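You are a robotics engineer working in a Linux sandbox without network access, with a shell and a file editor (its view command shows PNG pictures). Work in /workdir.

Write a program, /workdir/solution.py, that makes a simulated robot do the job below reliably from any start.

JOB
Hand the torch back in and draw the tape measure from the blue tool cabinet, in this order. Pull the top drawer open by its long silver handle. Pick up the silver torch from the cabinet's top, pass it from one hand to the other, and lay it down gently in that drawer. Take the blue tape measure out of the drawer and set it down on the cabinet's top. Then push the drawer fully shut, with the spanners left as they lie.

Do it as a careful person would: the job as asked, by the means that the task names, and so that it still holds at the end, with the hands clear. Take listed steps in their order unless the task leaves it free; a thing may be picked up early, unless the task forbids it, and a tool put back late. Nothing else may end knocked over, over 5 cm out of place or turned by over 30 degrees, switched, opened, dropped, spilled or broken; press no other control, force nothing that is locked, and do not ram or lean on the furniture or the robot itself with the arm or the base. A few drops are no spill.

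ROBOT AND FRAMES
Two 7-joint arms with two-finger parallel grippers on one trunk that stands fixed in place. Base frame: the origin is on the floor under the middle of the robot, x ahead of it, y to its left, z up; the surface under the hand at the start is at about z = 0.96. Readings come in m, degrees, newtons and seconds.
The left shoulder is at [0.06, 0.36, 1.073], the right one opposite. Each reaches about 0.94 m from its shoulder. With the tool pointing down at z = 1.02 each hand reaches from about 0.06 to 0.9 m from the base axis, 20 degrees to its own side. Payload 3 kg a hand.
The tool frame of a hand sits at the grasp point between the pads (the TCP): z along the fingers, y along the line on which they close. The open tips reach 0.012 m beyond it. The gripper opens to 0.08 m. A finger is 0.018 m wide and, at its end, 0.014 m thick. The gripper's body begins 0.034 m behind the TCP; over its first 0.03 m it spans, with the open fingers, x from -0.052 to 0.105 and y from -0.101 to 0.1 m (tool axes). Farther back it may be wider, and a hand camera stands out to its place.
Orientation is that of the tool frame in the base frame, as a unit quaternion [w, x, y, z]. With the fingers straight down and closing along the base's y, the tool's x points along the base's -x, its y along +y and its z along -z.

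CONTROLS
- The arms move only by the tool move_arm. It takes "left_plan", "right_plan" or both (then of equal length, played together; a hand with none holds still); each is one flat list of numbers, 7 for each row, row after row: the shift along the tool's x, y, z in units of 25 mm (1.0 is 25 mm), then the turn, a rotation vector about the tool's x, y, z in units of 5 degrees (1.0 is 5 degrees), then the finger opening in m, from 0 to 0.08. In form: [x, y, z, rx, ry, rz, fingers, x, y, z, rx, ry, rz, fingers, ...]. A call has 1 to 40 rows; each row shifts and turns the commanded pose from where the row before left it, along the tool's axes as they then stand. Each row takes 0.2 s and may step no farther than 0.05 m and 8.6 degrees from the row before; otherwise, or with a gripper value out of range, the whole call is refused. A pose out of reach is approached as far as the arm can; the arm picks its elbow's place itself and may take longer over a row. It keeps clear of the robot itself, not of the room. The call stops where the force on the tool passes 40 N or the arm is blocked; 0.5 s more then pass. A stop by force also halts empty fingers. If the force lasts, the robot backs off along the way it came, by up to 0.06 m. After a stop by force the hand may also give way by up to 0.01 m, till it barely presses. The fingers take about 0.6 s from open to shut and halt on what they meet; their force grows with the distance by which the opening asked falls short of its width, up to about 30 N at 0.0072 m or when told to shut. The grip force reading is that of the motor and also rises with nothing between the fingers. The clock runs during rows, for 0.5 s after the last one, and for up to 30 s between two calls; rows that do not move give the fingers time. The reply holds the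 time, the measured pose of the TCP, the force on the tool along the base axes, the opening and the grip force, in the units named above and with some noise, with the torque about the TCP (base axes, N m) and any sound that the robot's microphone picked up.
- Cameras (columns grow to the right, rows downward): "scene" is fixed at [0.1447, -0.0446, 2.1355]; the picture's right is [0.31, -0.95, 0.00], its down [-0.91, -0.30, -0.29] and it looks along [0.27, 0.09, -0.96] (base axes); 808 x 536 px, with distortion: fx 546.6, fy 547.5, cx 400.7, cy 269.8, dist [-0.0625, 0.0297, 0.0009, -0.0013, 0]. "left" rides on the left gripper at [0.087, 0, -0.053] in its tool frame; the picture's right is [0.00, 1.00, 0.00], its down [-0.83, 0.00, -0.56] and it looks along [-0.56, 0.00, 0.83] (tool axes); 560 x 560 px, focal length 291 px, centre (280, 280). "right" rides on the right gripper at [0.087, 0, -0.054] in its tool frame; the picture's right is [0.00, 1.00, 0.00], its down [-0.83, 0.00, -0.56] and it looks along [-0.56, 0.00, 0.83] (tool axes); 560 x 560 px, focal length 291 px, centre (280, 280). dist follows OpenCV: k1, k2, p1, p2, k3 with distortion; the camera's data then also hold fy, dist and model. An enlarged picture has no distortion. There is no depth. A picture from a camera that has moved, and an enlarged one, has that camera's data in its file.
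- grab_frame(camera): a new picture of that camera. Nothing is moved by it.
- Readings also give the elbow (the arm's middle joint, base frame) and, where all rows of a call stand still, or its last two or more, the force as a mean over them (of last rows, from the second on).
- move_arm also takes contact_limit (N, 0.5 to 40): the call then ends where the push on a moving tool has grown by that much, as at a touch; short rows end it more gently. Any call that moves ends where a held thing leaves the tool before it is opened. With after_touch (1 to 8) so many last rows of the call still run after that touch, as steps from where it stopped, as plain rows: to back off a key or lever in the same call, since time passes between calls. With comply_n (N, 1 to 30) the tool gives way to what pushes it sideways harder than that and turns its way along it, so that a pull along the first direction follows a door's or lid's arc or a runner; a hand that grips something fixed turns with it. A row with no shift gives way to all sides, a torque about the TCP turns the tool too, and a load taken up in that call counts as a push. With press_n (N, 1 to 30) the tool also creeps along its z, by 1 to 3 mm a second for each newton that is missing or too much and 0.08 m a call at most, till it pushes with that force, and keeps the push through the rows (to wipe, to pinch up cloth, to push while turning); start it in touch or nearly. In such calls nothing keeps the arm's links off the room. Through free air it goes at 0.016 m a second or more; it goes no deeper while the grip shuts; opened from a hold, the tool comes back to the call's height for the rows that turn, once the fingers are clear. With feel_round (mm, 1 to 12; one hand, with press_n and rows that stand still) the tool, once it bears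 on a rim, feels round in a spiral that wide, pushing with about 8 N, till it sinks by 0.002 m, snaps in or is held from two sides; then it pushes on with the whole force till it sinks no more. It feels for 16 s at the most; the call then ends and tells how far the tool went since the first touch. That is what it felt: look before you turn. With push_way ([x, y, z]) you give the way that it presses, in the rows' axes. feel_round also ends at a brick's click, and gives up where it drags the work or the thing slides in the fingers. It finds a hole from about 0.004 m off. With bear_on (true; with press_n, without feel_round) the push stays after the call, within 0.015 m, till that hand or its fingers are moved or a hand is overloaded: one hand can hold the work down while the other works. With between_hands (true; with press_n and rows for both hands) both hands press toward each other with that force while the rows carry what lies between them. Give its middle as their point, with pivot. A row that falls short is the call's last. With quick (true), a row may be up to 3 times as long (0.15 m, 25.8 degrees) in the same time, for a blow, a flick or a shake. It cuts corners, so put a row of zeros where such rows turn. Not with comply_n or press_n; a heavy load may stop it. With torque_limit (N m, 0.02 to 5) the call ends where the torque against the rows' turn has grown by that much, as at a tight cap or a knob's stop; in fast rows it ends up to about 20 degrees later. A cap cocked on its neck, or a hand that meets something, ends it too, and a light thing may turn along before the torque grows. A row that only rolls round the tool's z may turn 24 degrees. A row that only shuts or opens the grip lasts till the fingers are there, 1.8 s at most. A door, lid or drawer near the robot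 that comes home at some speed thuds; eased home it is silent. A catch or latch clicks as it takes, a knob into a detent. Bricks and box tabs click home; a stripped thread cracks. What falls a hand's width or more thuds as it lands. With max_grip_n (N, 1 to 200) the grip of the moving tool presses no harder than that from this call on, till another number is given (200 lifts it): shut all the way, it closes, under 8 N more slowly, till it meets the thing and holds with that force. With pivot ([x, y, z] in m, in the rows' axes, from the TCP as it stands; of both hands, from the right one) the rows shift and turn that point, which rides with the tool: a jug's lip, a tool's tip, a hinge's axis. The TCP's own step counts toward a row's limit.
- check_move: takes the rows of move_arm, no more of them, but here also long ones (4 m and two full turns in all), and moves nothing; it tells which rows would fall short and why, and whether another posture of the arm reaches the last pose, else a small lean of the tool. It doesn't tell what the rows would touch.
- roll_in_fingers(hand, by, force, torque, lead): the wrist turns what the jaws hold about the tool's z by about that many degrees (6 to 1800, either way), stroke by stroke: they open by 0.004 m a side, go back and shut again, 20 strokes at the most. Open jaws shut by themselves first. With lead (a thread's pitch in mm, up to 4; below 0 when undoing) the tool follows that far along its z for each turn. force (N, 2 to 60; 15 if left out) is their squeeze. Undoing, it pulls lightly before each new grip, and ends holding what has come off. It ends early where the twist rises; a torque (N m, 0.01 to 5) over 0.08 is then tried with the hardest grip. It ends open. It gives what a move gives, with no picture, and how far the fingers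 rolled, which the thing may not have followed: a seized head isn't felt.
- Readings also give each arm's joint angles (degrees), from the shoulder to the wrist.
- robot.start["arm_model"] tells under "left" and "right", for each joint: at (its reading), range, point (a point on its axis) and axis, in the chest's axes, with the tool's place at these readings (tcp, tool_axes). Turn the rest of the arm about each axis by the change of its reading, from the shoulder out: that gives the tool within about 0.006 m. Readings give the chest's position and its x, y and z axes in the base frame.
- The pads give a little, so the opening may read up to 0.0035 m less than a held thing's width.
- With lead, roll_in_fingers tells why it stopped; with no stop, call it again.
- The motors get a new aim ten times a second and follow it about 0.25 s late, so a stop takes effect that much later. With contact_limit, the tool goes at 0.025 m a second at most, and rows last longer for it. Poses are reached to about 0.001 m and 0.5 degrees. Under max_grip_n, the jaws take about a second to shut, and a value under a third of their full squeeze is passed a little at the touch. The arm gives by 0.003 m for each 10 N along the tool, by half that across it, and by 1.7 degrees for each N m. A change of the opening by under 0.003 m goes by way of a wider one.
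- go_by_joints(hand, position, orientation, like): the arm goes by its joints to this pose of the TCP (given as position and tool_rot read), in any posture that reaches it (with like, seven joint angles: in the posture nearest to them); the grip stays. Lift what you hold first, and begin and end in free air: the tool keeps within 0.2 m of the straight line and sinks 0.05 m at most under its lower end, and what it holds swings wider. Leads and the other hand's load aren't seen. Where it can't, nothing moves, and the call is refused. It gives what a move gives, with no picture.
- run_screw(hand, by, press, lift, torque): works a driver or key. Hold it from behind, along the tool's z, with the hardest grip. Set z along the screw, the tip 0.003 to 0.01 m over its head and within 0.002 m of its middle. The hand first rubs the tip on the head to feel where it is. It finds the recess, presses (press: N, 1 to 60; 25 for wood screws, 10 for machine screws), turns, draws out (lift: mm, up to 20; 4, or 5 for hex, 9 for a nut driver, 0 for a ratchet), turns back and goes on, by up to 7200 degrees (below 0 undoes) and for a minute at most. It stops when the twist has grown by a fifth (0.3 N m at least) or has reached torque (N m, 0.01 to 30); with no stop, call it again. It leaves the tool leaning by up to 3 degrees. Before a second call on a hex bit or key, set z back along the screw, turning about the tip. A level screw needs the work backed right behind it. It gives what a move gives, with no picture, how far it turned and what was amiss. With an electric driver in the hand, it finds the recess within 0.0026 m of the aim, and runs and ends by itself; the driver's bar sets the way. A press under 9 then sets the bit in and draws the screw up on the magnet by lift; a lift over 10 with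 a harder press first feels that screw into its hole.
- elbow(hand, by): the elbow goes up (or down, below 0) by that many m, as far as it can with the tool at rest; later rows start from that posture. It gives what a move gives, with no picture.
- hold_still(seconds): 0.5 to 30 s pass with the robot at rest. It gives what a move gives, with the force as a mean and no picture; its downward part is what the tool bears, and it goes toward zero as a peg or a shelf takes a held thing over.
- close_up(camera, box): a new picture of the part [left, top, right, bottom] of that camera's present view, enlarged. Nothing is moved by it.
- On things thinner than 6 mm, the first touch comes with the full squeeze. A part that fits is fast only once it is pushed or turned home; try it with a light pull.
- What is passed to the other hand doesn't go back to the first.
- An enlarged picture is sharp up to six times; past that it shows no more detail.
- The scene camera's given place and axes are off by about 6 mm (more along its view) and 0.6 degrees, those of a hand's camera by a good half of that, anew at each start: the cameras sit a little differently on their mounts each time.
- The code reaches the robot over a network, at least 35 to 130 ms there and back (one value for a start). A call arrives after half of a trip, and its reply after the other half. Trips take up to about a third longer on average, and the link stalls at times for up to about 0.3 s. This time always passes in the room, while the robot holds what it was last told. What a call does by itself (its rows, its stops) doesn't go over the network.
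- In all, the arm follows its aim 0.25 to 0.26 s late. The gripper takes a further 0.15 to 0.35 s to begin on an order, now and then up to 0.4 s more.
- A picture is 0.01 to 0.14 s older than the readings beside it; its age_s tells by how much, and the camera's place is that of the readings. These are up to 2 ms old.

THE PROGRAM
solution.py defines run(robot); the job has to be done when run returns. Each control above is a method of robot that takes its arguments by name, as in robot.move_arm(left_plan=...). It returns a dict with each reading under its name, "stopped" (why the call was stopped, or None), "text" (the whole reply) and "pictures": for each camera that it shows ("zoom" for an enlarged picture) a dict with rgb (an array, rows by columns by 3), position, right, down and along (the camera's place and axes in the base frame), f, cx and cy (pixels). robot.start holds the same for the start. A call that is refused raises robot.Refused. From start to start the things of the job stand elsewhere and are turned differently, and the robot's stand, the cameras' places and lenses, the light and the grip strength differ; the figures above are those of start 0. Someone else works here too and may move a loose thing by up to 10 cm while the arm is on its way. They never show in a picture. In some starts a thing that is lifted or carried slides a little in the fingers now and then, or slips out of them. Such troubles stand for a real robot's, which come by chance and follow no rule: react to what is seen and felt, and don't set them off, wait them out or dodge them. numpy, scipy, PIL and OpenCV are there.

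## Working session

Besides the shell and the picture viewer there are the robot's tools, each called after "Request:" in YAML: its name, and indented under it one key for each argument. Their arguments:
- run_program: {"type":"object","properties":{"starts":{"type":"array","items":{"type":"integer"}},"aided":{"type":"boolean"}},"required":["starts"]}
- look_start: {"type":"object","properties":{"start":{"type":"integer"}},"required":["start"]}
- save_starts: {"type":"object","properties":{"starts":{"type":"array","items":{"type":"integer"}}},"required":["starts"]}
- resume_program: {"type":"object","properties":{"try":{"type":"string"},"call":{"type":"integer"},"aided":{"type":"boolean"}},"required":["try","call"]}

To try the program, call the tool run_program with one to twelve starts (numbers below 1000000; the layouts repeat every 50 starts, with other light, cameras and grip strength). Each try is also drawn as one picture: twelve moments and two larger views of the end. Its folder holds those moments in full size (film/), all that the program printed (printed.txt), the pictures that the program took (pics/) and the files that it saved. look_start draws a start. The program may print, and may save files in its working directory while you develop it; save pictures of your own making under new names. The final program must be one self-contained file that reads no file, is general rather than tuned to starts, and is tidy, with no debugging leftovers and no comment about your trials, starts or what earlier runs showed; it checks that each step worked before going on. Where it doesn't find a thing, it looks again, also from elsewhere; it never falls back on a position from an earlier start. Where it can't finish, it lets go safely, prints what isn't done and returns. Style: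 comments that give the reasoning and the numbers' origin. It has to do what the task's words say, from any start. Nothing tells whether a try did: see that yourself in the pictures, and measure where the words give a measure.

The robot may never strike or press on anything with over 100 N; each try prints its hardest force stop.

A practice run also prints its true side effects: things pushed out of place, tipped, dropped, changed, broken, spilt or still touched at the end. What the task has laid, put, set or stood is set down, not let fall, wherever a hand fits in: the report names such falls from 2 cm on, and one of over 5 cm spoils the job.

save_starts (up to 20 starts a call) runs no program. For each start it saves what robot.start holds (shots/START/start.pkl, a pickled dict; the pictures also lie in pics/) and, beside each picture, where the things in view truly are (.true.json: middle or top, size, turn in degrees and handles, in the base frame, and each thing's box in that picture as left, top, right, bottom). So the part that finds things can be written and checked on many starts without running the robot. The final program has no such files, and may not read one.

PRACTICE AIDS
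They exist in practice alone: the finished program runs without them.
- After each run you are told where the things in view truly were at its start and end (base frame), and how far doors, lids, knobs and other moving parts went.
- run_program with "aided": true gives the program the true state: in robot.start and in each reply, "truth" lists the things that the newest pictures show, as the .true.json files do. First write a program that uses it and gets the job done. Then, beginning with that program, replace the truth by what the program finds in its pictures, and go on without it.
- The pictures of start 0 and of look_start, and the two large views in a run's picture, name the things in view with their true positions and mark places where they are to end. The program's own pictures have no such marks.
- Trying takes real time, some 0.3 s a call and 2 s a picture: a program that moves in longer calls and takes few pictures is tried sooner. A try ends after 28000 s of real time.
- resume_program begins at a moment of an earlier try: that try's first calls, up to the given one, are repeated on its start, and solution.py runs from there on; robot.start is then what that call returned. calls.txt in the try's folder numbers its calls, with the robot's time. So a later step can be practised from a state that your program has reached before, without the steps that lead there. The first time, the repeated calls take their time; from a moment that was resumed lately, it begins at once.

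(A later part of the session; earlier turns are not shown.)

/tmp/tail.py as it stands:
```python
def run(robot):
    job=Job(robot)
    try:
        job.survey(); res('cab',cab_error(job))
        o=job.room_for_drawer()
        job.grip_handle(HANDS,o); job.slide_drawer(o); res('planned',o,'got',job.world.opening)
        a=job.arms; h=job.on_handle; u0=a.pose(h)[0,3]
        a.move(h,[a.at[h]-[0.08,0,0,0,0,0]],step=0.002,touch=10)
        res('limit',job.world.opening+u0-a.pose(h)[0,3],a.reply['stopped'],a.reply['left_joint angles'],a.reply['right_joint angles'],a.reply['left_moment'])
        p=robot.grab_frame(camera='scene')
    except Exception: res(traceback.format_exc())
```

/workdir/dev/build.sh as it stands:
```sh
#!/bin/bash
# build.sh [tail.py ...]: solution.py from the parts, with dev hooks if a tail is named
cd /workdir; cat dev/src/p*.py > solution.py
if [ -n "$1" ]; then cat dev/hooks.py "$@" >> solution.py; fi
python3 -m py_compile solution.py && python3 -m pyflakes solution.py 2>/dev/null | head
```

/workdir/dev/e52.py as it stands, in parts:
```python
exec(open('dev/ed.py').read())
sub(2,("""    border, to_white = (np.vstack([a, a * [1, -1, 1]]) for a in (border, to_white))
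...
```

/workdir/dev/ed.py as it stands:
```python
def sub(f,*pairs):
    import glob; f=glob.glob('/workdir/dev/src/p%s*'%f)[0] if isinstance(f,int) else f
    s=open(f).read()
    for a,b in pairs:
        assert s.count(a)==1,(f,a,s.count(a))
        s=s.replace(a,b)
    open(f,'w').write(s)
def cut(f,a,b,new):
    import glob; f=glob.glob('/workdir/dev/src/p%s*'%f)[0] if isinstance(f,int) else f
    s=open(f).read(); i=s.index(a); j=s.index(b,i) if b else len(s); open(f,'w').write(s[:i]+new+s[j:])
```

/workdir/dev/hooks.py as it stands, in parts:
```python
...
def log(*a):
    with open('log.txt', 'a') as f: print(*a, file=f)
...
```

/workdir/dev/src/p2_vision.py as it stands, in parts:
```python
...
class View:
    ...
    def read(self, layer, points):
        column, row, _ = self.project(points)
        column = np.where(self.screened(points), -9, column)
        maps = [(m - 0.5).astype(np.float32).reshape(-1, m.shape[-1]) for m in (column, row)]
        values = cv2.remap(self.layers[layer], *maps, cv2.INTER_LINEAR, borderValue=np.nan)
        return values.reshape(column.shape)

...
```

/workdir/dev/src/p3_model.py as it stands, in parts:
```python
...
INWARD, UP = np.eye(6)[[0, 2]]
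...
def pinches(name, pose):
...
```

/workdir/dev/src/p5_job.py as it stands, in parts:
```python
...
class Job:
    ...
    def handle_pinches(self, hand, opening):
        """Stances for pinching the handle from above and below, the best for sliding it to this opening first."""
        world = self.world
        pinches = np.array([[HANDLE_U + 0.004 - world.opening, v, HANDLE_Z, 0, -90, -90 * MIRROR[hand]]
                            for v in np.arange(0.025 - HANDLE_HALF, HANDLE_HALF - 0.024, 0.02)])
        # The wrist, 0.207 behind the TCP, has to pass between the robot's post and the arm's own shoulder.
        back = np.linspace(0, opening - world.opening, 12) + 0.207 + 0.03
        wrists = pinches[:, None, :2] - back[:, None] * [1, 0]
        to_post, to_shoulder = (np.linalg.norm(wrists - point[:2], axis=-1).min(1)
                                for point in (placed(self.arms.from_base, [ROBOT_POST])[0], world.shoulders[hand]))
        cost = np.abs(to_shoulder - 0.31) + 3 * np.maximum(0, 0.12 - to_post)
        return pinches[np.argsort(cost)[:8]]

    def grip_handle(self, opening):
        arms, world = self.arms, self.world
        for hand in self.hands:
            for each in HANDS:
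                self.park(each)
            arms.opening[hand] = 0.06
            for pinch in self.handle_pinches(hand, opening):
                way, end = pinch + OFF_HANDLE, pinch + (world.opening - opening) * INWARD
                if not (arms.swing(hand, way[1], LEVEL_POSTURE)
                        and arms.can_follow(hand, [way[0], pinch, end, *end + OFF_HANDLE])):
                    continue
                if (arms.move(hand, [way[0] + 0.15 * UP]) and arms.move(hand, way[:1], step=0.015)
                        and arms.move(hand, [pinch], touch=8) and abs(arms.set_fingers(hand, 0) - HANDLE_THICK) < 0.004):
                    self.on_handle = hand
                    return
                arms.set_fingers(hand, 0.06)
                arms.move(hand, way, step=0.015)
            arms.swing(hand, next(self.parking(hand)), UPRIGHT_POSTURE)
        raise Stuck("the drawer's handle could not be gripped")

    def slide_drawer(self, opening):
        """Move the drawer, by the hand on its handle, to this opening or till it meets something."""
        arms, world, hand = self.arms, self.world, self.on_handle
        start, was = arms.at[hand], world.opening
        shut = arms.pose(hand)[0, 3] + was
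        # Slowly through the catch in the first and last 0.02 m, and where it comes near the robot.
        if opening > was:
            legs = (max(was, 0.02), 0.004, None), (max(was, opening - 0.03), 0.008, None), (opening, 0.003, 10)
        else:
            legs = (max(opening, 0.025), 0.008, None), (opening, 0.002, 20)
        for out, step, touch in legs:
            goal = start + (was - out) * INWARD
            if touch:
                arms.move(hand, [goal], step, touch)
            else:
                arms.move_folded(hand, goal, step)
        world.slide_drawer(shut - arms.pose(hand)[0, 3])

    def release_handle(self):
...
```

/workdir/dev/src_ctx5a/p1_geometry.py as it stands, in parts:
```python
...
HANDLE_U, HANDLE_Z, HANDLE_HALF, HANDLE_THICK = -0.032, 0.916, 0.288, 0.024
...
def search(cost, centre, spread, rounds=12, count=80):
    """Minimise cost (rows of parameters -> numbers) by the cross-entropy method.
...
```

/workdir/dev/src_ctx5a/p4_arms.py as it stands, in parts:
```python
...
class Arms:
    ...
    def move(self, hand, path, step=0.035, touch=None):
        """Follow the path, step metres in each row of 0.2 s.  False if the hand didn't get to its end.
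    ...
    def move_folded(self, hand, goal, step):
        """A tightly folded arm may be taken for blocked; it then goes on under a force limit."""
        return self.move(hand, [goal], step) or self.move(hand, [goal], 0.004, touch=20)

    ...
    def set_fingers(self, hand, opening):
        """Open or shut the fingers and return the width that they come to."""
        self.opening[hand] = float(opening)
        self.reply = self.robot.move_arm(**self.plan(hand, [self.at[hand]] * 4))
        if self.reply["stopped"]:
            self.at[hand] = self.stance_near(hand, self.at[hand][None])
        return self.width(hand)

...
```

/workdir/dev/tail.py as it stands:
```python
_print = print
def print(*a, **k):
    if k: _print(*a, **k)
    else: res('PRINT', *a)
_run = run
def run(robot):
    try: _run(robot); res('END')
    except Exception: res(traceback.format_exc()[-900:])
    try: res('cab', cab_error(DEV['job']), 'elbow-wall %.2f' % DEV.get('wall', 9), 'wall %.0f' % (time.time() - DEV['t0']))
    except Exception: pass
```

Request:
run_program:
  starts: [89,90,91,92,93,94,95,96,97,99,118]
  aided: true

```text
start 89: the program ran to its end; ended at 298 s after 135 calls; force stops 0; side effects: none; picture: runs/036_start89/film.png
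truly, at the start (base frame, m): top tool cabinet drawer middle [0.721, 0.11, 0.872], slid to 0.0 (shut 0.0, open 0.375); torch middle [0.911, 0.309, 0.982], turned -110.0 degrees; tool cabinet top top [0.82, 0.11, 0.96], turned -90.0 degrees; oil can middle [0.661, -0.08, 1.053], turned -80.0 degrees; measuring jug middle [0.95, -0.13, 1.032], turned -60.0 degrees
truly, at the end (base frame, m): top tool cabinet drawer middle [0.721, 0.11, 0.872], slid to 0.0 (shut 0.0, open 0.375); torch middle [0.724, 0.018, 0.872], turned -176.0 degrees; tape measure middle [0.774, 0.108, 0.993], turned 104.0 degrees; tool cabinet top top [0.82, 0.11, 0.96], turned -90.0 degrees; polisher switch middle [0.615, -0.57, 0.933], turned to 0.0 degrees (shut 0.0, open 90.0)
truly, parts that move: top tool cabinet drawer slides from 0 (shut) to 375 (open) mm: 0 at the start, 0 to 368.3 on the way, 0 at the end; polisher switch turns from 0 (shut) to 90 (open) degrees: 0 at the start, 0 to 0 on the way, 0 at the end; second tool cabinet drawer slides from 0 (shut) to 375 (open) mm: 0 at the start, 0 to 0 on the way, 0 at the end; third tool cabinet drawer slides from 0 (shut) to 375 (open) mm: 0 at the start, 0 to 0 on the way, 0 at the end; fourth tool cabinet drawer slides from 0 (shut) to 375 (open) mm: 0 at the start, 0 to 0 on the way, 0 at the end

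start 90: the program ran to its end; ended at 238 s after 122 calls; force stops 0; side effects: none; picture: runs/036_start90/film.png
truly, at the start (base frame, m): top tool cabinet drawer middle [0.621, 0.01, 0.872], slid to 0.0 (shut 0.0, open 0.375); torch middle [0.663, 0.066, 0.982], turned -160.0 degrees; tool cabinet top top [0.72, 0.01, 0.96], turned -90.0 degrees; oil can middle [0.62, -0.138, 1.053], turned -80.0 degrees; measuring jug middle [0.85, -0.23, 1.032], turned -60.0 degrees
truly, at the end (base frame, m): top tool cabinet drawer middle [0.621, 0.01, 0.872], slid to -0.0 (shut 0.0, open 0.375); torch middle [0.681, 0.111, 0.872], turned 9.0 degrees; tape measure middle [0.667, 0.032, 0.993], turned 38.0 degrees; tool cabinet top top [0.72, 0.01, 0.96], turned -90.0 degrees; polisher switch middle [0.515, -0.67, 0.933], turned to 0.0 degrees (shut 0.0, open 90.0)
truly, parts that move: top tool cabinet drawer slides from 0 (shut) to 375 (open) mm: 0 at the start, 0 to 324.1 on the way, -0 at the end; polisher switch turns from 0 (shut) to 90 (open) degrees: 0 at the start, 0 to 0 on the way, 0 at the end

start 91: the program ran to its end; ended at 292 s after 146 calls; force stops 0; side effects: none; picture: runs/036_start91/film.png
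truly, at the start (base frame, m): top tool cabinet drawer middle [0.621, -0.09, 0.872], slid to 0.0 (shut 0.0, open 0.375); torch middle [0.653, 0.166, 0.982], turned 138.0 degrees; tool cabinet top top [0.72, -0.09, 0.96], turned -90.0 degrees; oil can middle [0.551, -0.28, 1.053], turned -80.0 degrees; measuring jug middle [0.85, -0.33, 1.032], turned -60.0 degrees
truly, at the end (base frame, m): top tool cabinet drawer middle [0.621, -0.09, 0.872], slid to -0.0 (shut 0.0, open 0.375); torch middle [0.629, 0.011, 0.871], turned 170.0 degrees; tape measure middle [0.677, -0.091, 0.993], turned 89.0 degrees; tool cabinet top top [0.72, -0.09, 0.96], turned -90.0 degrees; polisher switch middle [0.515, -0.77, 0.933], turned to 0.0 degrees (shut 0.0, open 90.0)
truly, parts that move: top tool cabinet drawer slides from 0 (shut) to 375 (open) mm: 0 at the start, 0 to 331.1 on the way, -0 at the end; second tool cabinet drawer slides from 0 (shut) to 375 (open) mm: 0 at the start, 0 to 0 on the way, 0 at the end; third tool cabinet drawer slides from 0 (shut) to 375 (open) mm: 0 at the start, 0 to 0 on the way, 0 at the end; fourth tool cabinet drawer slides from 0 (shut) to 375 (open) mm: 0 at the start, 0 to 0 on the way, 0 at the end; vice screw bar turns from 0 (shut) to 200 (open) degrees: 0 at the start, 0 to 0 on the way, 0 at the end; vice jaw slides from 0 (shut) to 80 (open) mm: 0 at the start, 0 to 0 on the way, 0 at the end; polisher switch turns from 0 (shut) to 90 (open) degrees: 0 at the start, 0 to 0 on the way, 0 at the end

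start 92: the program ran to its end; ended at 242 s after 127 calls; force stops 0; side effects: none; picture: runs/036_start92/film.png
truly, at the start (base frame, m): top tool cabinet drawer middle [0.621, 0.01, 0.872], slid to 0.0 (shut 0.0, open 0.375); torch middle [0.599, 0.295, 0.982], turned 16.0 degrees; tool cabinet top top [0.72, 0.01, 0.96], turned -90.0 degrees; oil can middle [0.62, -0.246, 1.053], turned -80.0 degrees; measuring jug middle [0.85, -0.23, 1.032], turned -60.0 degrees
truly, at the end (base frame, m): top tool cabinet drawer middle [0.621, 0.01, 0.872], slid to -0.0 (shut 0.0, open 0.375); torch middle [0.631, 0.104, 0.874], turned 178.0 degrees; tape measure middle [0.675, 0.012, 0.993], turned -121.0 degrees; tool cabinet top top [0.72, 0.01, 0.96], turned -90.0 degrees; polisher switch middle [0.515, -0.67, 0.933], turned to 0.0 degrees (shut 0.0, open 90.0)
truly, parts that move: top tool cabinet drawer slides from 0 (shut) to 375 (open) mm: 0 at the start, 0 to 325.1 on the way, -0 at the end; vice screw bar turns from 0 (shut) to 200 (open) degrees: 0 at the start, 0 to 0 on the way, 0 at the end; vice jaw slides from 0 (shut) to 80 (open) mm: 0 at the start, 0 to 0 on the way, 0 at the end; polisher switch turns from 0 (shut) to 90 (open) degrees: 0 at the start, 0 to 0 on the way, 0 at the end

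start 93: the program ran to its end; ended at 258 s after 134 calls; force stops 0; side effects: none; picture: runs/036_start93/film.png
truly, at the start (base frame, m): top tool cabinet drawer middle [0.621, -0.04, 0.872], slid to 0.0 (shut 0.0, open 0.375); torch middle [0.636, 0.131, 0.982], turned -176.0 degrees; tool cabinet top top [0.72, -0.04, 0.96], turned -90.0 degrees; oil can middle [0.649, -0.23, 1.053], turned -80.0 degrees; measuring jug middle [0.85, -0.28, 1.032], turned -60.0 degrees
truly, at the end (base frame, m): top tool cabinet drawer middle [0.621, -0.04, 0.872], slid to -0.0 (shut 0.0, open 0.375); torch middle [0.629, 0.055, 0.871], turned 172.0 degrees; tape measure middle [0.671, -0.033, 0.993], turned 37.0 degrees; tool cabinet top top [0.72, -0.04, 0.96], turned -90.0 degrees; polisher switch middle [0.515, -0.72, 0.933], turned to 0.0 degrees (shut 0.0, open 90.0)
truly, parts that move: top tool cabinet drawer slides from 0 (shut) to 375 (open) mm: 0 at the start, 0 to 306.5 on the way, -0 at the end; polisher switch turns from 0 (shut) to 90 (open) degrees: 0 at the start, 0 to 0 on the way, 0 at the end

start 94: the program ran to its end; ended at 242 s after 124 calls; force stops 0; side effects: none; picture: runs/036_start94/film.png
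truly, at the start (base frame, m): top tool cabinet drawer middle [0.621, -0.04, 0.872], slid to 0.0 (shut 0.0, open 0.375); torch middle [0.55, 0.07, 0.982], turned -115.0 degrees; tool cabinet top top [0.72, -0.04, 0.96], turned -90.0 degrees; oil can middle [0.62, -0.195, 1.053], turned -80.0 degrees; measuring jug middle [0.85, -0.28, 1.032], turned -60.0 degrees
truly, at the end (base frame, m): top tool cabinet drawer middle [0.621, -0.04, 0.872], slid to 0.0 (shut 0.0, open 0.375); torch middle [0.692, 0.055, 0.871], turned -174.0 degrees; tape measure middle [0.673, -0.045, 0.993], turned 95.0 degrees; tool cabinet top top [0.72, -0.04, 0.96], turned -90.0 degrees; polisher switch middle [0.515, -0.72, 0.933], turned to 0.0 degrees (shut 0.0, open 90.0)
truly, parts that move: top tool cabinet drawer slides from 0 (shut) to 375 (open) mm: 0 at the start, 0 to 310.3 on the way, 0 at the end; polisher switch turns from 0 (shut) to 90 (open) degrees: 0 at the start, 0 to 0 on the way, 0 at the end

start 95: the program ran to its end; ended at 298 s after 154 calls; force stops 0; side effects: none; picture: runs/036_start95/film.png
truly, at the start (base frame, m): top tool cabinet drawer middle [0.621, 0.01, 0.872], slid to 0.0 (shut 0.0, open 0.375); torch middle [0.667, 0.065, 0.982], turned -168.0 degrees; tool cabinet top top [0.72, 0.01, 0.96], turned -90.0 degrees; oil can middle [0.62, -0.22, 1.053], turned -80.0 degrees; measuring jug middle [0.85, -0.23, 1.032], turned -60.0 degrees
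truly, at the end (base frame, m): top tool cabinet drawer middle [0.621, 0.01, 0.872], slid to -0.0 (shut 0.0, open 0.375); torch middle [0.633, -0.088, 0.872], turned -170.0 degrees; tape measure middle [0.671, 0.012, 0.993], turned -42.0 degrees; tool cabinet top top [0.72, 0.01, 0.96], turned -90.0 degrees; polisher switch middle [0.515, -0.67, 0.933], turned to 0.0 degrees (shut 0.0, open 90.0)
truly, parts that move: top tool cabinet drawer slides from 0 (shut) to 375 (open) mm: 0 at the start, 0 to 324.5 on the way, -0 at the end; polisher switch turns from 0 (shut) to 90 (open) degrees: 0 at the start, 0 to 0 on the way, 0 at the end

start 96: the program ran to its end; ended at 257 s after 124 calls; force stops 0; side effects: none; picture: runs/036_start96/film.png
truly, at the start (base frame, m): top tool cabinet drawer middle [0.671, -0.04, 0.872], slid to 0.0 (shut 0.0, open 0.375); torch middle [0.651, 0.207, 0.982], turned 111.0 degrees; tool cabinet top top [0.77, -0.04, 0.96], turned -90.0 degrees; oil can middle [0.67, -0.171, 1.053], turned -80.0 degrees; measuring jug middle [0.9, -0.28, 1.032], turned -60.0 degrees
truly, at the end (base frame, m): top tool cabinet drawer middle [0.671, -0.04, 0.872], slid to -0.0 (shut 0.0, open 0.375); torch middle [0.68, 0.042, 0.872], turned -175.0 degrees; tape measure middle [0.71, 0.035, 0.993], turned -114.0 degrees; tool cabinet top top [0.77, -0.04, 0.96], turned -90.0 degrees; polisher switch middle [0.565, -0.72, 0.933], turned to 0.0 degrees (shut 0.0, open 90.0)
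truly, parts that move: top tool cabinet drawer slides from 0 (shut) to 375 (open) mm: 0 at the start, 0 to 356.9 on the way, -0 at the end; polisher switch turns from 0 (shut) to 90 (open) degrees: 0 at the start, 0 to 0 on the way, 0 at the end; second tool cabinet drawer slides from 0 (shut) to 375 (open) mm: 0 at the start, 0 to 0 on the way, 0 at the end; third tool cabinet drawer slides from 0 (shut) to 375 (open) mm: 0 at the start, 0 to 0 on the way, 0 at the end; fourth tool cabinet drawer slides from 0 (shut) to 375 (open) mm: 0 at the start, 0 to 0 on the way, 0 at the end; vice screw bar turns from 0 (shut) to 200 (open) degrees: 0 at the start, 0 to 0 on the way, 0 at the end; vice jaw slides from 0 (shut) to 80 (open) mm: 0 at the start, 0 to 0 on the way, 0 at the end

start 97: the program ran to its end; ended at 236 s after 121 calls; force stops 0; side effects: none; picture: runs/036_start97/film.png
truly, at the start (base frame, m): top tool cabinet drawer middle [0.621, 0.01, 0.872], slid to 0.0 (shut 0.0, open 0.375); torch middle [0.661, 0.082, 0.982], turned 78.0 degrees; tool cabinet top top [0.72, 0.01, 0.96], turned -90.0 degrees; oil can middle [0.579, -0.18, 1.053], turned -80.0 degrees; measuring jug middle [0.85, -0.23, 1.032], turned -60.0 degrees
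truly, at the end (base frame, m): top tool cabinet drawer middle [0.621, 0.01, 0.872], slid to -0.0 (shut 0.0, open 0.375); torch middle [0.625, 0.098, 0.872], turned -176.0 degrees; tape measure middle [0.678, 0.017, 0.993], turned -146.0 degrees; tool cabinet top top [0.72, 0.01, 0.96], turned -90.0 degrees; polisher switch middle [0.515, -0.67, 0.933], turned to 0.0 degrees (shut 0.0, open 90.0)
truly, parts that move: top tool cabinet drawer slides from 0 (shut) to 375 (open) mm: 0 at the start, 0 to 326 on the way, -0 at the end; polisher switch turns from 0 (shut) to 90 (open) degrees: 0 at the start, 0 to 0 on the way, 0 at the end

start 99: the program ran to its end; ended at 127 s after 64 calls; force stops 0; side effects: none; picture: runs/036_start99/film.png
truly, at the start (base frame, m): top tool cabinet drawer middle [0.671, 0.01, 0.872], slid to 0.0 (shut 0.0, open 0.375); torch middle [0.868, 0.133, 0.982], turned 72.0 degrees; tool cabinet top top [0.77, 0.01, 0.96], turned -90.0 degrees; oil can middle [0.727, -0.18, 1.053], turned -80.0 degrees; measuring jug middle [0.9, -0.23, 1.032], turned -60.0 degrees
truly, at the end (base frame, m): top tool cabinet drawer middle [0.448, 0.01, 0.872], slid to 0.2236 (shut 0.0, open 0.375); torch middle [0.868, 0.133, 0.982], turned 72.0 degrees; tool cabinet top top [0.77, 0.01, 0.96], turned -90.0 degrees; spanner middle [0.538, -0.157, 0.856], turned 0.0 degrees; spanner middle [0.546, 0.01, 0.856], turned 0.0 degrees; spanner middle [0.535, 0.177, 0.856], turned -3.0 degrees
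truly, parts that move: top tool cabinet drawer slides from 0 (shut) to 375 (open) mm: 0 at the start, 0 to 223.6 on the way, 223.6 at the end; polisher switch turns from 0 (shut) to 90 (open) degrees: 0 at the start, 0 to 0 on the way, 0 at the end; second tool cabinet drawer slides from 0 (shut) to 375 (open) mm: 0 at the start, 0 to 0 on the way, 0 at the end; third tool cabinet drawer slides from 0 (shut) to 375 (open) mm: 0 at the start, 0 to 0 on the way, 0 at the end

start 118: the program ran to its end; ended at 278 s after 132 calls; force stops 0; side effects: none; picture: runs/036_start118/film.png
truly, at the start (base frame, m): top tool cabinet drawer middle [0.621, 0.01, 0.872], slid to 0.0 (shut 0.0, open 0.375); torch middle [0.712, 0.138, 0.982], turned -24.0 degrees; tool cabinet top top [0.72, 0.01, 0.96], turned -90.0 degrees; oil can middle [0.62, -0.116, 1.053], turned -80.0 degrees
truly, at the end (base frame, m): top tool cabinet drawer middle [0.621, 0.01, 0.872], slid to -0.0 (shut 0.0, open 0.375); torch middle [0.702, -0.086, 0.871], turned 165.0 degrees; tape measure middle [0.678, 0.019, 0.993], turned 168.0 degrees; tool cabinet top top [0.72, 0.01, 0.96], turned -90.0 degrees; polisher switch middle [0.515, -0.67, 0.933], turned to 0.0 degrees (shut 0.0, open 90.0)
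truly, parts that move: top tool cabinet drawer slides from 0 (shut) to 375 (open) mm: 0 at the start, 0 to 329.9 on the way, -0 at the end; vice screw bar turns from 0 (shut) to 200 (open) degrees: 0 at the start, 0 to 0 on the way, 0 at the end; polisher switch turns from 0 (shut) to 90 (open) degrees: 0 at the start, 0 to 0 on the way, 0 at the end
```

```bash
cd /workdir; dev/sm 36
```

```text
== 036_start89
   open 0.368 depth 0.008 lat 0.079 yaw 106 err [2. -2.]
   cab [-0.08 3.07 -0.01] elbow-wall 0.35 wall 213
== 036_start90
   open 0.323 depth -0.164 lat -0.095 yaw 31 err [-1. 1.]
== 036_start91
   open 0.302 depth 0.043 lat -0.036 yaw 90 err [-1. -1.]
   #100 t195 L n10 [-0.359 0.198 0.916] [-0. -90. -90.] w0.0240 F [0.6, 0.5, -0.4] T10 STOP10: touch
   cab [0.14 1.24 0.17] elbow-wall 0.12 wall 198
== 036_start92
   open 0.325 depth -0.112 lat -0.081 yaw -123 err [1. 2.]
   #83 t152 R n7 [-0.162 0.096 0.877] [0. 6. 175.] w0.0281 F [-0.3, 0.2, -1.9] T5 STOP5: touch
== 036_start93
   #23 t44 R n10 [-0.313 -0.045 0.916] [-0. -90. 90.] w0.0237 F [-2.0, -7.8, -5.0] T10 STOP5: touch
   open 0.306 depth -0.106 lat -0.087 yaw 38 err [-1. -0.]
== 036_start94
   open 0.310 depth -0.231 lat -0.142 yaw 96 err [0. 0.]
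   #70 inhand [-1.8 -3.2 0.4] yaw -3.5 tilt 80 M [-0.07
== 036_start95
   open 0.325 depth -0.146 lat 0.068 yaw -48 err [1. -0.]
   #105 SLIP L [0.183 -0.001 1.078]
== 036_start96
   open 0.357 depth -0.006 lat -0.231 yaw -92 err [3. 3.]
   #101 t202 L n16 [0.169 0.077 1.018] [-11. -27. 158.] w0.0662 F [-0.2, 0.5, -2.4] T4 STOP16: touch
   #102 t203 L n12 [0.17 0.078 1.018] [-11. -27. 158.] w0.0662 F [-0.3, -0.7, -1.8] T5 STOP4: touch
== 036_start97
   open 0.326 depth -0.084 lat -0.246 yaw -146 err [1. -1.]
== 036_start99
   #56 t117 R n40 [-0.25 -0.166 0.916] [-1. -90. 90.] w0.0241 F [-3.2, -1.6, 0.7] STOP28: the arm was blocked (hand on something outside)
   #57 t118 R n30 [-0.251 -0.166 0.916] [-1. -90. 90.] w0.0241 F [-3.3, -0.8, 1.4] T20 STOP2: the arm was blocked (hand on something outside)
   #58 t120 R n40 [-0.253 -0.165 0.916] [-1. -90. 90.] w0.0241 F [-3.2, 0.5, -0.2] T10 STOP3: the arm was blocked (hand on something outside)
   #61 t124 R n7 [-0.281 -0.166 0.916] [-1. -90. 90.] w0.0597 F [-0.1, -0.2, 0.2] SHORT
   #62 t125 R n26 [-0.283 -0.165 0.917] [-1. -90. 90.] w0.0597 F [0.0, 0.1, -0.7] T20 SHORT
   #63 t126 R n28 [-0.284 -0.165 0.917] [-1. -90. 90.] w0.0597 F [-0.1, -0.2, -0.6] STOP2: the arm was blocked (arm near the robot's body)
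   PRINT Stopped: the right hand found no clear way out. Not done: open the drawer; pass the torch on and lay it in the drawer; set the tape measure on the top; shut the
   #64 t127 R n28 [-0.284 -0.166 0.917] [-1. -90. 90.] w0.0597 F [0.0, -0.9, 0.0] STOP2: the arm was blocked (arm near the robot's body)
   PRINT The hands could not be taken clear: the right hand found no clear way out.
   cab [-4.3 0.82 0.12] elbow-wall 0.31 wall 76
== 036_start118
   open 0.330 depth 0.036 lat 0.078 yaw 171 err [0. 0.]
```

```bash
cd /workdir; dev/lg 99 '>> open_drawer' 200 | grep -v '^  state' | cut -c1-175 | head -52 | awk 'NR<=9 || NR>=30'; ls runs/036_start99/film
```

```text
>> open_drawer [] wall 18
#10 t18 L n12 [-0.097 0.435 1.311] [-2. -1. 10.] w0.0799 F [0.9, 0.3, -1.0] q [-1 -27 -9 110 -2 96 0] 
#11 t19 L n6 [-0.177 0.577 1.301] [0. 0. 16.] w0.0799 F [0.0, 0.9, -0.2] q [-8 -31 -19 113 -10 96 -10] 
#13 t23 R n12 [-0.089 -0.443 1.311] [2. -1. -7.] w0.0800 F [0.2, 1.2, 0.1] q [-2 -26 -7 109 -1 96 -1] 
#14 t25 R n6 [-0.169 -0.582 1.299] [0. -0. -14.] w0.0800 F [0.3, -0.2, 0.4] q [-9 -32 -17 114 -9 96 -11] 
#15 t28 R go_by [-0.058 -0.103 1.261] [-0. -90. 90.] w0.0800 F [0.0, 0.3, -0.9] q [33 -31 7 144 -113 43 35] 
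#17 t30 R n6 [-0.061 -0.104 1.064] [-0. -90. 90.] w0.0599 F [-0.1, -0.4, -0.8] q [33 -12 13 155 -127 64 63] 
#18 t33 R n11 [-0.059 -0.102 0.917] [-0. -90. 90.] w0.0599 F [-0.4, 0.5, 0.0] q [34 16 14 152 -132 84 78] 
#19 t34 R n1 [-0.027 -0.103 0.917] [-0. -90. 90.] w0.0599 F [0.7, -0.1, 0.1] q [32 17 12 148 -135 82 77] T8 
#43 t88 R n1 [-0.029 -0.144 0.916] [-0. -90. 90.] w0.0595 F [0.0, 0.7, 0.5] q [30 15 10 152 -140 82 80] T8 
#44 t90 R n3 [-0.028 -0.144 0.92] [-0. -90. 90.] w0.0165 F [-0.2, -1.2, 8.7] q [30 14 10 153 -140 82 79] 
#45 t93 R n3 [-0.028 -0.143 0.919] [-0. -90. 90.] w0.0597 F [-0.3, -0.2, 0.4] q [30 14 10 153 -140 82 79] 
#46 t98 R n26 [-0.059 -0.144 1.262] [0. -90. 90.] w0.0597 F [-0.3, -0.8, 0.7] q [27 -37 6 147 -117 37 37] 
#47 t100 R go_by [-0.059 -0.063 1.261] [-0. -90. 90.] w0.0597 F [0.0, 0.4, 0.1] q [39 -26 6 140 -110 49 33] 
 #48 check r row 15: the arm would meet the robot's body; short by 0.022 m and 0.0 degrees; no clear posture reaches the last pose from here; it does with the tool
#49 t101 R go_by [-0.058 -0.162 1.261] [0. -90. 90.] w0.0597 F [-0.4, 0.0, 0.4] q [28 -38 3 149 -120 36 37] 
#51 t103 R n6 [-0.06 -0.161 1.067] [-0. -90. 90.] w0.0597 F [-0.5, -0.8, 0.8] q [31 -19 8 161 -134 60 66] 
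#52 t106 R n11 [-0.058 -0.163 0.916] [0. -90. 90.] w0.0597 F [-0.3, 0.3, -1.0] q [32 12 10 158 -138 84 82] 
#53 t108 R n1 [-0.029 -0.165 0.916] [0. -90. 90.] w0.0597 F [0.0, 0.0, 0.1] q [30 13 8 155 -142 82 81] T8 
#54 t109 R n3 [-0.029 -0.165 0.916] [-0. -90. 90.] w0.0241 F [0.5, 1.1, -0.4] q [30 13 8 155 -142 82 81] 
#55 t111 R n5 [-0.047 -0.165 0.916] [-0. -90. 90.] w0.0241 F [4.2, -2.6, -0.7] q [31 12 9 157 -140 83 82] 
#56 t117 R n40 [-0.25 -0.166 0.916] [-1. -90. 90.] w0.0241 F [-3.2, -1.6, 0.7] q [55 4 27 174 -98 92 87] STOP28: the arm was blocked (hand on something outside)
#57 t118 R n30 [-0.251 -0.166 0.916] [-1. -90. 90.] w0.0241 F [-3.3, -0.8, 1.4] q [55 4 27 174 -97 92 87] T20 STOP2: the arm was blocked (hand on something outside)
#58 t120 R n40 [-0.253 -0.165 0.916] [-1. -90. 90.] w0.0241 F [-3.2, 0.5, -0.2] q [55 4 28 174 -97 92 87] T10 STOP3: the arm was blocked (hand on something outside)
#59 t121 R n3 [-0.253 -0.165 0.916] [-1. -90. 90.] w0.0597 F [0.0, -0.5, 0.4] q [55 4 28 174 -97 92 87] 
#60 t123 R n4 [-0.282 -0.166 0.916] [-1. -90. 90.] w0.0597 F [-0.4, -0.7, -0.5] q [69 4 22 174 -89 92 88] 
#61 t124 R n7 [-0.281 -0.166 0.916] [-1. -90. 90.] w0.0597 F [-0.1, -0.2, 0.2] q [69 4 22 174 -89 92 88] SHORT 
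#62 t125 R n26 [-0.283 -0.165 0.917] [-1. -90. 90.] w0.0597 F [0.0, 0.1, -0.7] q [69 4 22 174 -88 92 87] T20 SHORT 
>> leave ['right'] wall 75
#63 t126 R n28 [-0.284 -0.165 0.917] [-1. -90. 90.] w0.0597 F [-0.1, -0.2, -0.6] q [69 4 23 174 -88 92 87] STOP2: the arm was blocked (arm near the robot's body)
RES PRINT Stopped: the right hand found no clear way out. Not done: open the drawer; pass the torch on and lay it in the drawer; set the tape measure on the top; shut the draw
>> leave ['right'] wall 76
00_0s.png
01_11s.png
02_25s.png
03_30s.png
04_45s.png
05_57s.png
06_68s.png
07_80s.png
08_93s.png
09_98s.png
10_117s.png
11_127s.png
```

```bash
cd /workdir; dev/lg 99 '#19 ' 200 | cut -c1-150 | sed -n '2,9p'; dev/lg 99 '#19 ' 200 | grep 'w0.01\|check' | cut -c1-130; python3 - <<'E'
import glob,re,numpy as np
# first pinch on the handle: opening read and where the hand stood, against the cabinet error
R=[]
for d in sorted(glob.glob('/workdir/runs/03[0-6]_*')):
    L=open(d+'/log.txt').read().split('\n'); e=[l for l in L if l.startswith('RES cab')][0]; e=np.array(re.findall(r'[-\d.]+',e.split(']')[0]),float)
    p=[l for l in L if re.search(r' n3 .*-90\. .*w0\.0[012]',l)]
    w=[float(re.search(r'w(0\.\d+)',l).group(1)) for l in p]
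    if min(w)<.023 or abs(e[0])>3: print(d[-8:],e,w)
E
```

```text
#20 t37 R n3 [-0.028 -0.103 0.92] [-0. -91. 90.] w0.0162 F [-1.8, -1.2, 7.1] q [32 17 12 148 -135 82 77] 
#21 t39 R n3 [-0.027 -0.103 0.92] [-0. -91. 90.] w0.0604 F [-0.1, -0.9, 0.4] q [32 17 12 148 -135 82 77] 
#22 t45 R n26 [-0.059 -0.103 1.262] [-0. -90. 90.] w0.0604 F [0.7, 0.3, -0.5] q [30 -32 9 144 -112 42 35] 
#23 t46 R go_by [-0.058 -0.123 1.261] [0. -90. 90.] w0.0604 F [-0.1, 0.4, -0.7] q [30 -34 7 146 -115 40 36] 
#25 t48 R n6 [-0.058 -0.123 1.066] [-0. -90. 90.] w0.0604 F [0.0, 0.7, -0.4] q [31 -14 13 156 -129 62 64] 
#26 t51 R n11 [-0.057 -0.122 0.916] [-0. -90. 90.] w0.0604 F [-0.7, 0.1, 0.8] q [32 14 14 154 -134 84 79] 
#27 t53 R n1 [-0.028 -0.12 0.916] [-0. -90. 90.] w0.0604 F [0.2, 0.2, 0.2] q [30 16 13 150 -137 82 78] T8 
#28 t54 R n3 [-0.027 -0.12 0.92] [-0. -90. 90.] w0.0163 F [-0.3, -1.5, 11.7] q [30 16 13 150 -137 82 78] 
#20 t37 R n3 [-0.028 -0.103 0.92] [-0. -91. 90.] w0.0162 F [-1.8, -1.2, 7.1] q [32 17 12 148 -135 82 77] 
#28 t54 R n3 [-0.027 -0.12 0.92] [-0. -90. 90.] w0.0163 F [-0.3, -1.5, 11.7] q [30 16 13 150 -137 82 78] 
#36 t72 R n3 [-0.027 -0.083 0.92] [-0. -91. 90.] w0.0155 F [-2.4, -2.0, 14.5] q [33 18 13 146 -134 82 75] 
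#44 t90 R n3 [-0.028 -0.144 0.92] [-0. -90. 90.] w0.0165 F [-0.2, -1.2, 8.7] q [30 14 10 153 -140 82 79] 
 #48 check r row 15: the arm would meet the robot's body; short by 0.022 m and 0.0 degrees; no clear posture reaches the last pose
_start52 [3.9  0.01 0.4 ] [0.0238, 0.024]
_start58 [-4.12  2.8   0.38] [0.024, 0.024, 0.0239]
start158 [4.26 0.05 0.09] [0.0238, 0.0239, 0.0236]
_start99 [-4.3   0.82  0.12] [0.0163, 0.0165, 0.0241]
```

```bash
cd /workdir; cat > dev/e53.py <<'E'
exec(open('dev/ed.py').read())
sub(5,("""[[HANDLE_U + 0.004 - world.opening, v,""","""[[HANDLE_U - world.opening, v,"""),
("""        # The wrist, 0.207 behind the TCP, has to pass between the robot's post and the arm's own shoulder.
""","""        # The wrist, 0.207 behind the TCP, has to pass between the robot's post and the arm's own shoulder.
        # Within 0.23 of the shoulder the elbow comes to its stop.
"""),
("""        return pinches[np.argsort(cost)[:8]]
""","""        return [pinches[k] for k in np.argsort(cost) if to_shoulder[k] > 0.23][:8]
"""),
("""                if (arms.move(hand, [way[0] + 0.15 * UP]) and arms.move(hand, way[:1], step=0.015)
                        and arms.move(hand, [pinch], touch=8) and abs(arms.set_fingers(hand, 0) - HANDLE_THICK) < 0.004):
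                    self.on_handle = hand
                    return
                arms.set_fingers(hand, 0.06)
                arms.move(hand, way, step=0.015)
""","""                if arms.move(hand, [way[0] + 0.15 * UP]) and arms.move(hand, way[:1], step=0.015):
                    # The handle has its full thickness only at its front lip.  Pads that miss it try further out and in.
                    for depth in (0, -0.006, 0.006):
                        if (arms.move(hand, [pinch + depth * INWARD], touch=8)
                                and abs(arms.set_fingers(hand, 0) - HANDLE_THICK) < 0.004):
                            self.on_handle = hand
                            return
                        arms.set_fingers(hand, 0.06)
                arms.move(hand, way, step=0.015)
"""),
("""            else:
                arms.move_folded(hand, goal, step)
""","""            elif not arms.move_folded(hand, goal, step):
                # An arm that has jammed needs some of its way back before it can come off the handle.
                arms.move(hand, [arms.at[hand] + np.clip(start[0] - arms.at[hand][0], -0.08, 0.08) * INWARD], 0.008)
                break
"""))
E
python3 dev/e53.py; dev/build.sh dev/tail.py
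```

```text
(no output)
```

Request:
run_program:
  starts: [99,52,80,141]
  aided: true

```text
start 99: the program ran to its end; ended at 341 s after 178 calls; force stops 0; side effects: none; picture: runs/037_start99/film.png
truly, at the start (base frame, m): top tool cabinet drawer middle [0.671, 0.01, 0.872], slid to 0.0 (shut 0.0, open 0.375); torch middle [0.868, 0.133, 0.982], turned 72.0 degrees; tool cabinet top top [0.77, 0.01, 0.96], turned -90.0 degrees; oil can middle [0.727, -0.18, 1.053], turned -80.0 degrees; measuring jug middle [0.9, -0.23, 1.032], turned -60.0 degrees
truly, at the end (base frame, m): top tool cabinet drawer middle [0.671, 0.01, 0.872], slid to 0.0 (shut 0.0, open 0.375); torch middle [0.685, 0.092, 0.874], turned -176.0 degrees; tape measure middle [0.725, -0.004, 0.993], turned -61.0 degrees; tool cabinet top top [0.77, 0.01, 0.96], turned -90.0 degrees; polisher switch middle [0.565, -0.67, 0.933], turned to 0.0 degrees (shut 0.0, open 90.0)
truly, parts that move: top tool cabinet drawer slides from 0 (shut) to 375 (open) mm: 0 at the start, 0 to 368 on the way, 0 at the end; polisher switch turns from 0 (shut) to 90 (open) degrees: 0 at the start, 0 to 0 on the way, 0 at the end; second tool cabinet drawer slides from 0 (shut) to 375 (open) mm: 0 at the start, 0 to 0 on the way, 0 at the end; third tool cabinet drawer slides from 0 (shut) to 375 (open) mm: 0 at the start, 0 to 0 on the way, 0 at the end; vice screw bar turns from 0 (shut) to 200 (open) degrees: 0 at the start, 0 to 0 on the way, 0 at the end; vice jaw slides from 0 (shut) to 80 (open) mm: 0 at the start, 0 to 0 on the way, 0 at the end

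start 52: the program ran to its end; ended at 281 s after 131 calls; force stops 0; side effects: none; picture: runs/037_start52/film.png
truly, at the start (base frame, m): top tool cabinet drawer middle [0.571, -0.04, 0.872], slid to 0.0 (shut 0.0, open 0.375); torch middle [0.692, 0.149, 0.982], turned 158.0 degrees; tool cabinet top top [0.67, -0.04, 0.96], turned -90.0 degrees; oil can middle [0.57, -0.19, 1.053], turned -80.0 degrees; measuring jug middle [0.8, -0.28, 1.032], turned -60.0 degrees; second tool cabinet drawer middle [0.571, -0.04, 0.779], slid to 0.0 (shut 0.0, open 0.375)
truly, at the end (base frame, m): top tool cabinet drawer middle [0.571, -0.04, 0.872], slid to -0.0 (shut 0.0, open 0.375); torch middle [0.602, -0.127, 0.872], turned -22.0 degrees; tape measure middle [0.628, -0.041, 0.993], turned -178.0 degrees; tool cabinet top top [0.67, -0.04, 0.96], turned -90.0 degrees; polisher switch middle [0.465, -0.72, 0.933], turned to 0.0 degrees (shut 0.0, open 90.0)
truly, parts that move: top tool cabinet drawer slides from 0 (shut) to 375 (open) mm: 0 at the start, 0 to 254.6 on the way, -0 at the end; second tool cabinet drawer slides from 0 (shut) to 375 (open) mm: 0 at the start, 0 to 0 on the way, 0 at the end; polisher switch turns from 0 (shut) to 90 (open) degrees: 0 at the start, 0 to 0 on the way, 0 at the end; vice jaw slides from 0 (shut) to 80 (open) mm: 0 at the start, 0 to 0 on the way, 0 at the end

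start 80: the program ran to its end; ended at 348 s after 192 calls; force stops 0; side effects: none; picture: runs/037_start80/film.png
truly, at the start (base frame, m): top tool cabinet drawer middle [0.517, -0.22, 0.872], slid to 0.0 (shut 0.0, open 0.375); torch middle [0.824, -0.123, 0.982], turned -23.0 degrees; tool cabinet top top [0.587, -0.29, 0.96], turned -135.0 degrees; oil can middle [0.429, -0.401, 1.053], turned -125.0 degrees; measuring jug middle [0.509, -0.551, 1.032], turned -105.0 degrees; second tool cabinet drawer middle [0.517, -0.22, 0.779], slid to 0.0 (shut 0.0, open 0.375)
truly, at the end (base frame, m): top tool cabinet drawer middle [0.517, -0.22, 0.872], slid to 0.0003 (shut 0.0, open 0.375); torch middle [0.573, -0.168, 0.87], turned -39.0 degrees; tape measure middle [0.57, -0.227, 0.993], turned -75.0 degrees; tool cabinet top top [0.587, -0.29, 0.96], turned -135.0 degrees; measuring jug middle [0.509, -0.551, 1.032], turned -105.0 degrees; oil can middle [0.429, -0.401, 1.053], turned -125.0 degrees
truly, parts that move: top tool cabinet drawer slides from 0 (shut) to 375 (open) mm: 0 at the start, 0 to 369.1 on the way, 0.3 at the end; second tool cabinet drawer slides from 0 (shut) to 375 (open) mm: 0 at the start, 0 to 0 on the way, 0 at the end; third tool cabinet drawer slides from 0 (shut) to 375 (open) mm: 0 at the start, 0 to 0 on the way, 0 at the end; fourth tool cabinet drawer slides from 0 (shut) to 375 (open) mm: 0 at the start, 0 to 0 on the way, 0 at the end; vice jaw slides from 0 (shut) to 80 (open) mm: 0 at the start, 0 to 0 on the way, 0 at the end; vice screw bar turns from 0 (shut) to 200 (open) degrees: 0 at the start, 0 to 0 on the way, 0 at the end

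start 141: the program ran to its end; ended at 286 s after 139 calls; force stops 0; side effects: none; picture: runs/037_start141/film.png
truly, at the start (base frame, m): top tool cabinet drawer middle [0.621, -0.09, 0.872], slid to 0.0 (shut 0.0, open 0.375); torch middle [0.653, 0.166, 0.982], turned 138.0 degrees; tool cabinet top top [0.72, -0.09, 0.96], turned -90.0 degrees; oil can middle [0.551, -0.28, 1.053], turned -80.0 degrees; measuring jug middle [0.85, -0.33, 1.032], turned -60.0 degrees
truly, at the end (base frame, m): top tool cabinet drawer middle [0.621, -0.09, 0.872], slid to -0.0 (shut 0.0, open 0.375); torch middle [0.63, 0.006, 0.872], turned 179.0 degrees; tape measure middle [0.674, -0.089, 0.993], turned 90.0 degrees; tool cabinet top top [0.72, -0.09, 0.96], turned -90.0 degrees; polisher switch middle [0.515, -0.77, 0.933], turned to 0.0 degrees (shut 0.0, open 90.0)
truly, parts that move: top tool cabinet drawer slides from 0 (shut) to 375 (open) mm: 0 at the start, 0 to 306.5 on the way, -0 at the end; polisher switch turns from 0 (shut) to 90 (open) degrees: 0 at the start, 0 to 0 on the way, 0 at the end; second tool cabinet drawer slides from 0 (shut) to 375 (open) mm: 0 at the start, 0 to 0 on the way, 0 at the end; third tool cabinet drawer slides from 0 (shut) to 375 (open) mm: 0 at the start, 0 to 0 on the way, 0 at the end; fourth tool cabinet drawer slides from 0 (shut) to 375 (open) mm: 0 at the start, 0 to 0 on the way, 0 at the end; vice screw bar turns from 0 (shut) to 200 (open) degrees: 0 at the start, 0 to 0 on the way, 0 at the end; vice jaw slides from 0 (shut) to 80 (open) mm: 0 at the start, 0 to 0 on the way, 0 at the end
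```

```bash
cd /workdir; dev/sm 37 | grep -v REFUSED; for s in 99 52 80 141; do dev/lg $s . 150 | grep ' n3 .*-90\. .*w0\.0[012]' | cut -c1-120; done
```

```text
== 037_start52
   open 0.254 depth 0.010 lat 0.092 yaw -149 err [-3. -2.]
   cab [3.76 0.34 0.43] elbow-wall 0.33 wall 183
== 037_start80
   open 0.369 depth -0.006 lat -0.100 yaw -43 err [-0. -4.]
   #77 SLIP L [-0.183 0.085 1.057]
   #134 SLIP R [0.163 0.012 1.075]
== 037_start99
   #24 t49 R n10 [-0.372 -0.124 0.916] [0. -90. 90.] w0.0240 F [-2.4, -0.9, -5.3] T10 STOP2: touch
   #27 t55 R n7 [-0.402 -0.122 0.95] [0. -90. 90.] w0.0601 F [0.1, -1.1, -0.5] STOP4: the arm was blocked (arm near the robot's body)
   #28 t56 R n17 [-0.402 -0.121 0.961] [0. -90. 90.] w0.0601 F [-0.1, 0.0, 0.8] T20 STOP5: the arm was blocked (arm near the robot's body)
   open 0.368 depth -0.149 lat -0.248 yaw -151 err [4. -3.]
   #68 SLIP L [0.321 0.184 1.06]
   #91 SLIP L [0.144 0.168 1.043]
   cab [-4.25 0.72 0.13] elbow-wall 0.31 wall 204
== 037_start141
   open 0.307 depth 0.037 lat -0.035 yaw 90 err [2. 1.]
#20 t37 R n3 [-0.032 -0.123 0.916] [-0. -90. 90.] w0.0240 F [-1.9, -0.4, -4.4] q [32 16 10 151 -137 82 78] 
#36 t77 R n3 [-0.373 -0.122 0.916] [0. -90. 90.] w0.0238 F [-0.2, 0.2, 0.6] q [79 10 32 164 -70 98 85] 
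#170 t316 R n3 [-0.4 -0.103 0.916] [0. -90. 90.] w0.0239 F [0.0, 0.3, 0.4] q [72 15 41 159 -68 103 85] 
#172 t326 R n3 [-0.057 -0.102 0.916] [0. -90. 90.] w0.0239 F [-2.2, 3.8, 0.3] q [40 16 8 151 -131 83 78] 
#20 t37 R n3 [-0.032 -0.063 0.916] [-0. -90. 90.] w0.0239 F [-0.4, 0.8, -0.3] q [51 10 10 160 -119 87 81] 
#124 t260 R n3 [-0.288 -0.063 0.916] [-0. -90. 90.] w0.0243 F [-0.9, -0.7, 0.4] q [72 14 42 161 -68 102 85] 
#24 t38 R n3 [-0.031 -0.144 0.916] [0. -90. 90.] w0.0241 F [0.1, -0.5, -4.9] q [23 19 49 156 -67 108 86] 
#176 t324 L n3 [-0.4 -0.204 0.916] [0. -90. -90.] w0.0241 F [-0.7, 0.1, -0.5] q [113 11 22 161 -90 94 81] 
#20 t36 R n3 [-0.032 -0.004 0.916] [0. -90. 90.] w0.0237 F [-0.3, 0.3, 4.8] q [33 14 18 155 -130 86 78] 
#132 t264 R n3 [-0.339 -0.003 0.916] [0. -90. 90.] w0.0238 F [1.3, 0.5, 0.8] q [73 13 40 161 -69 101 85] 
```

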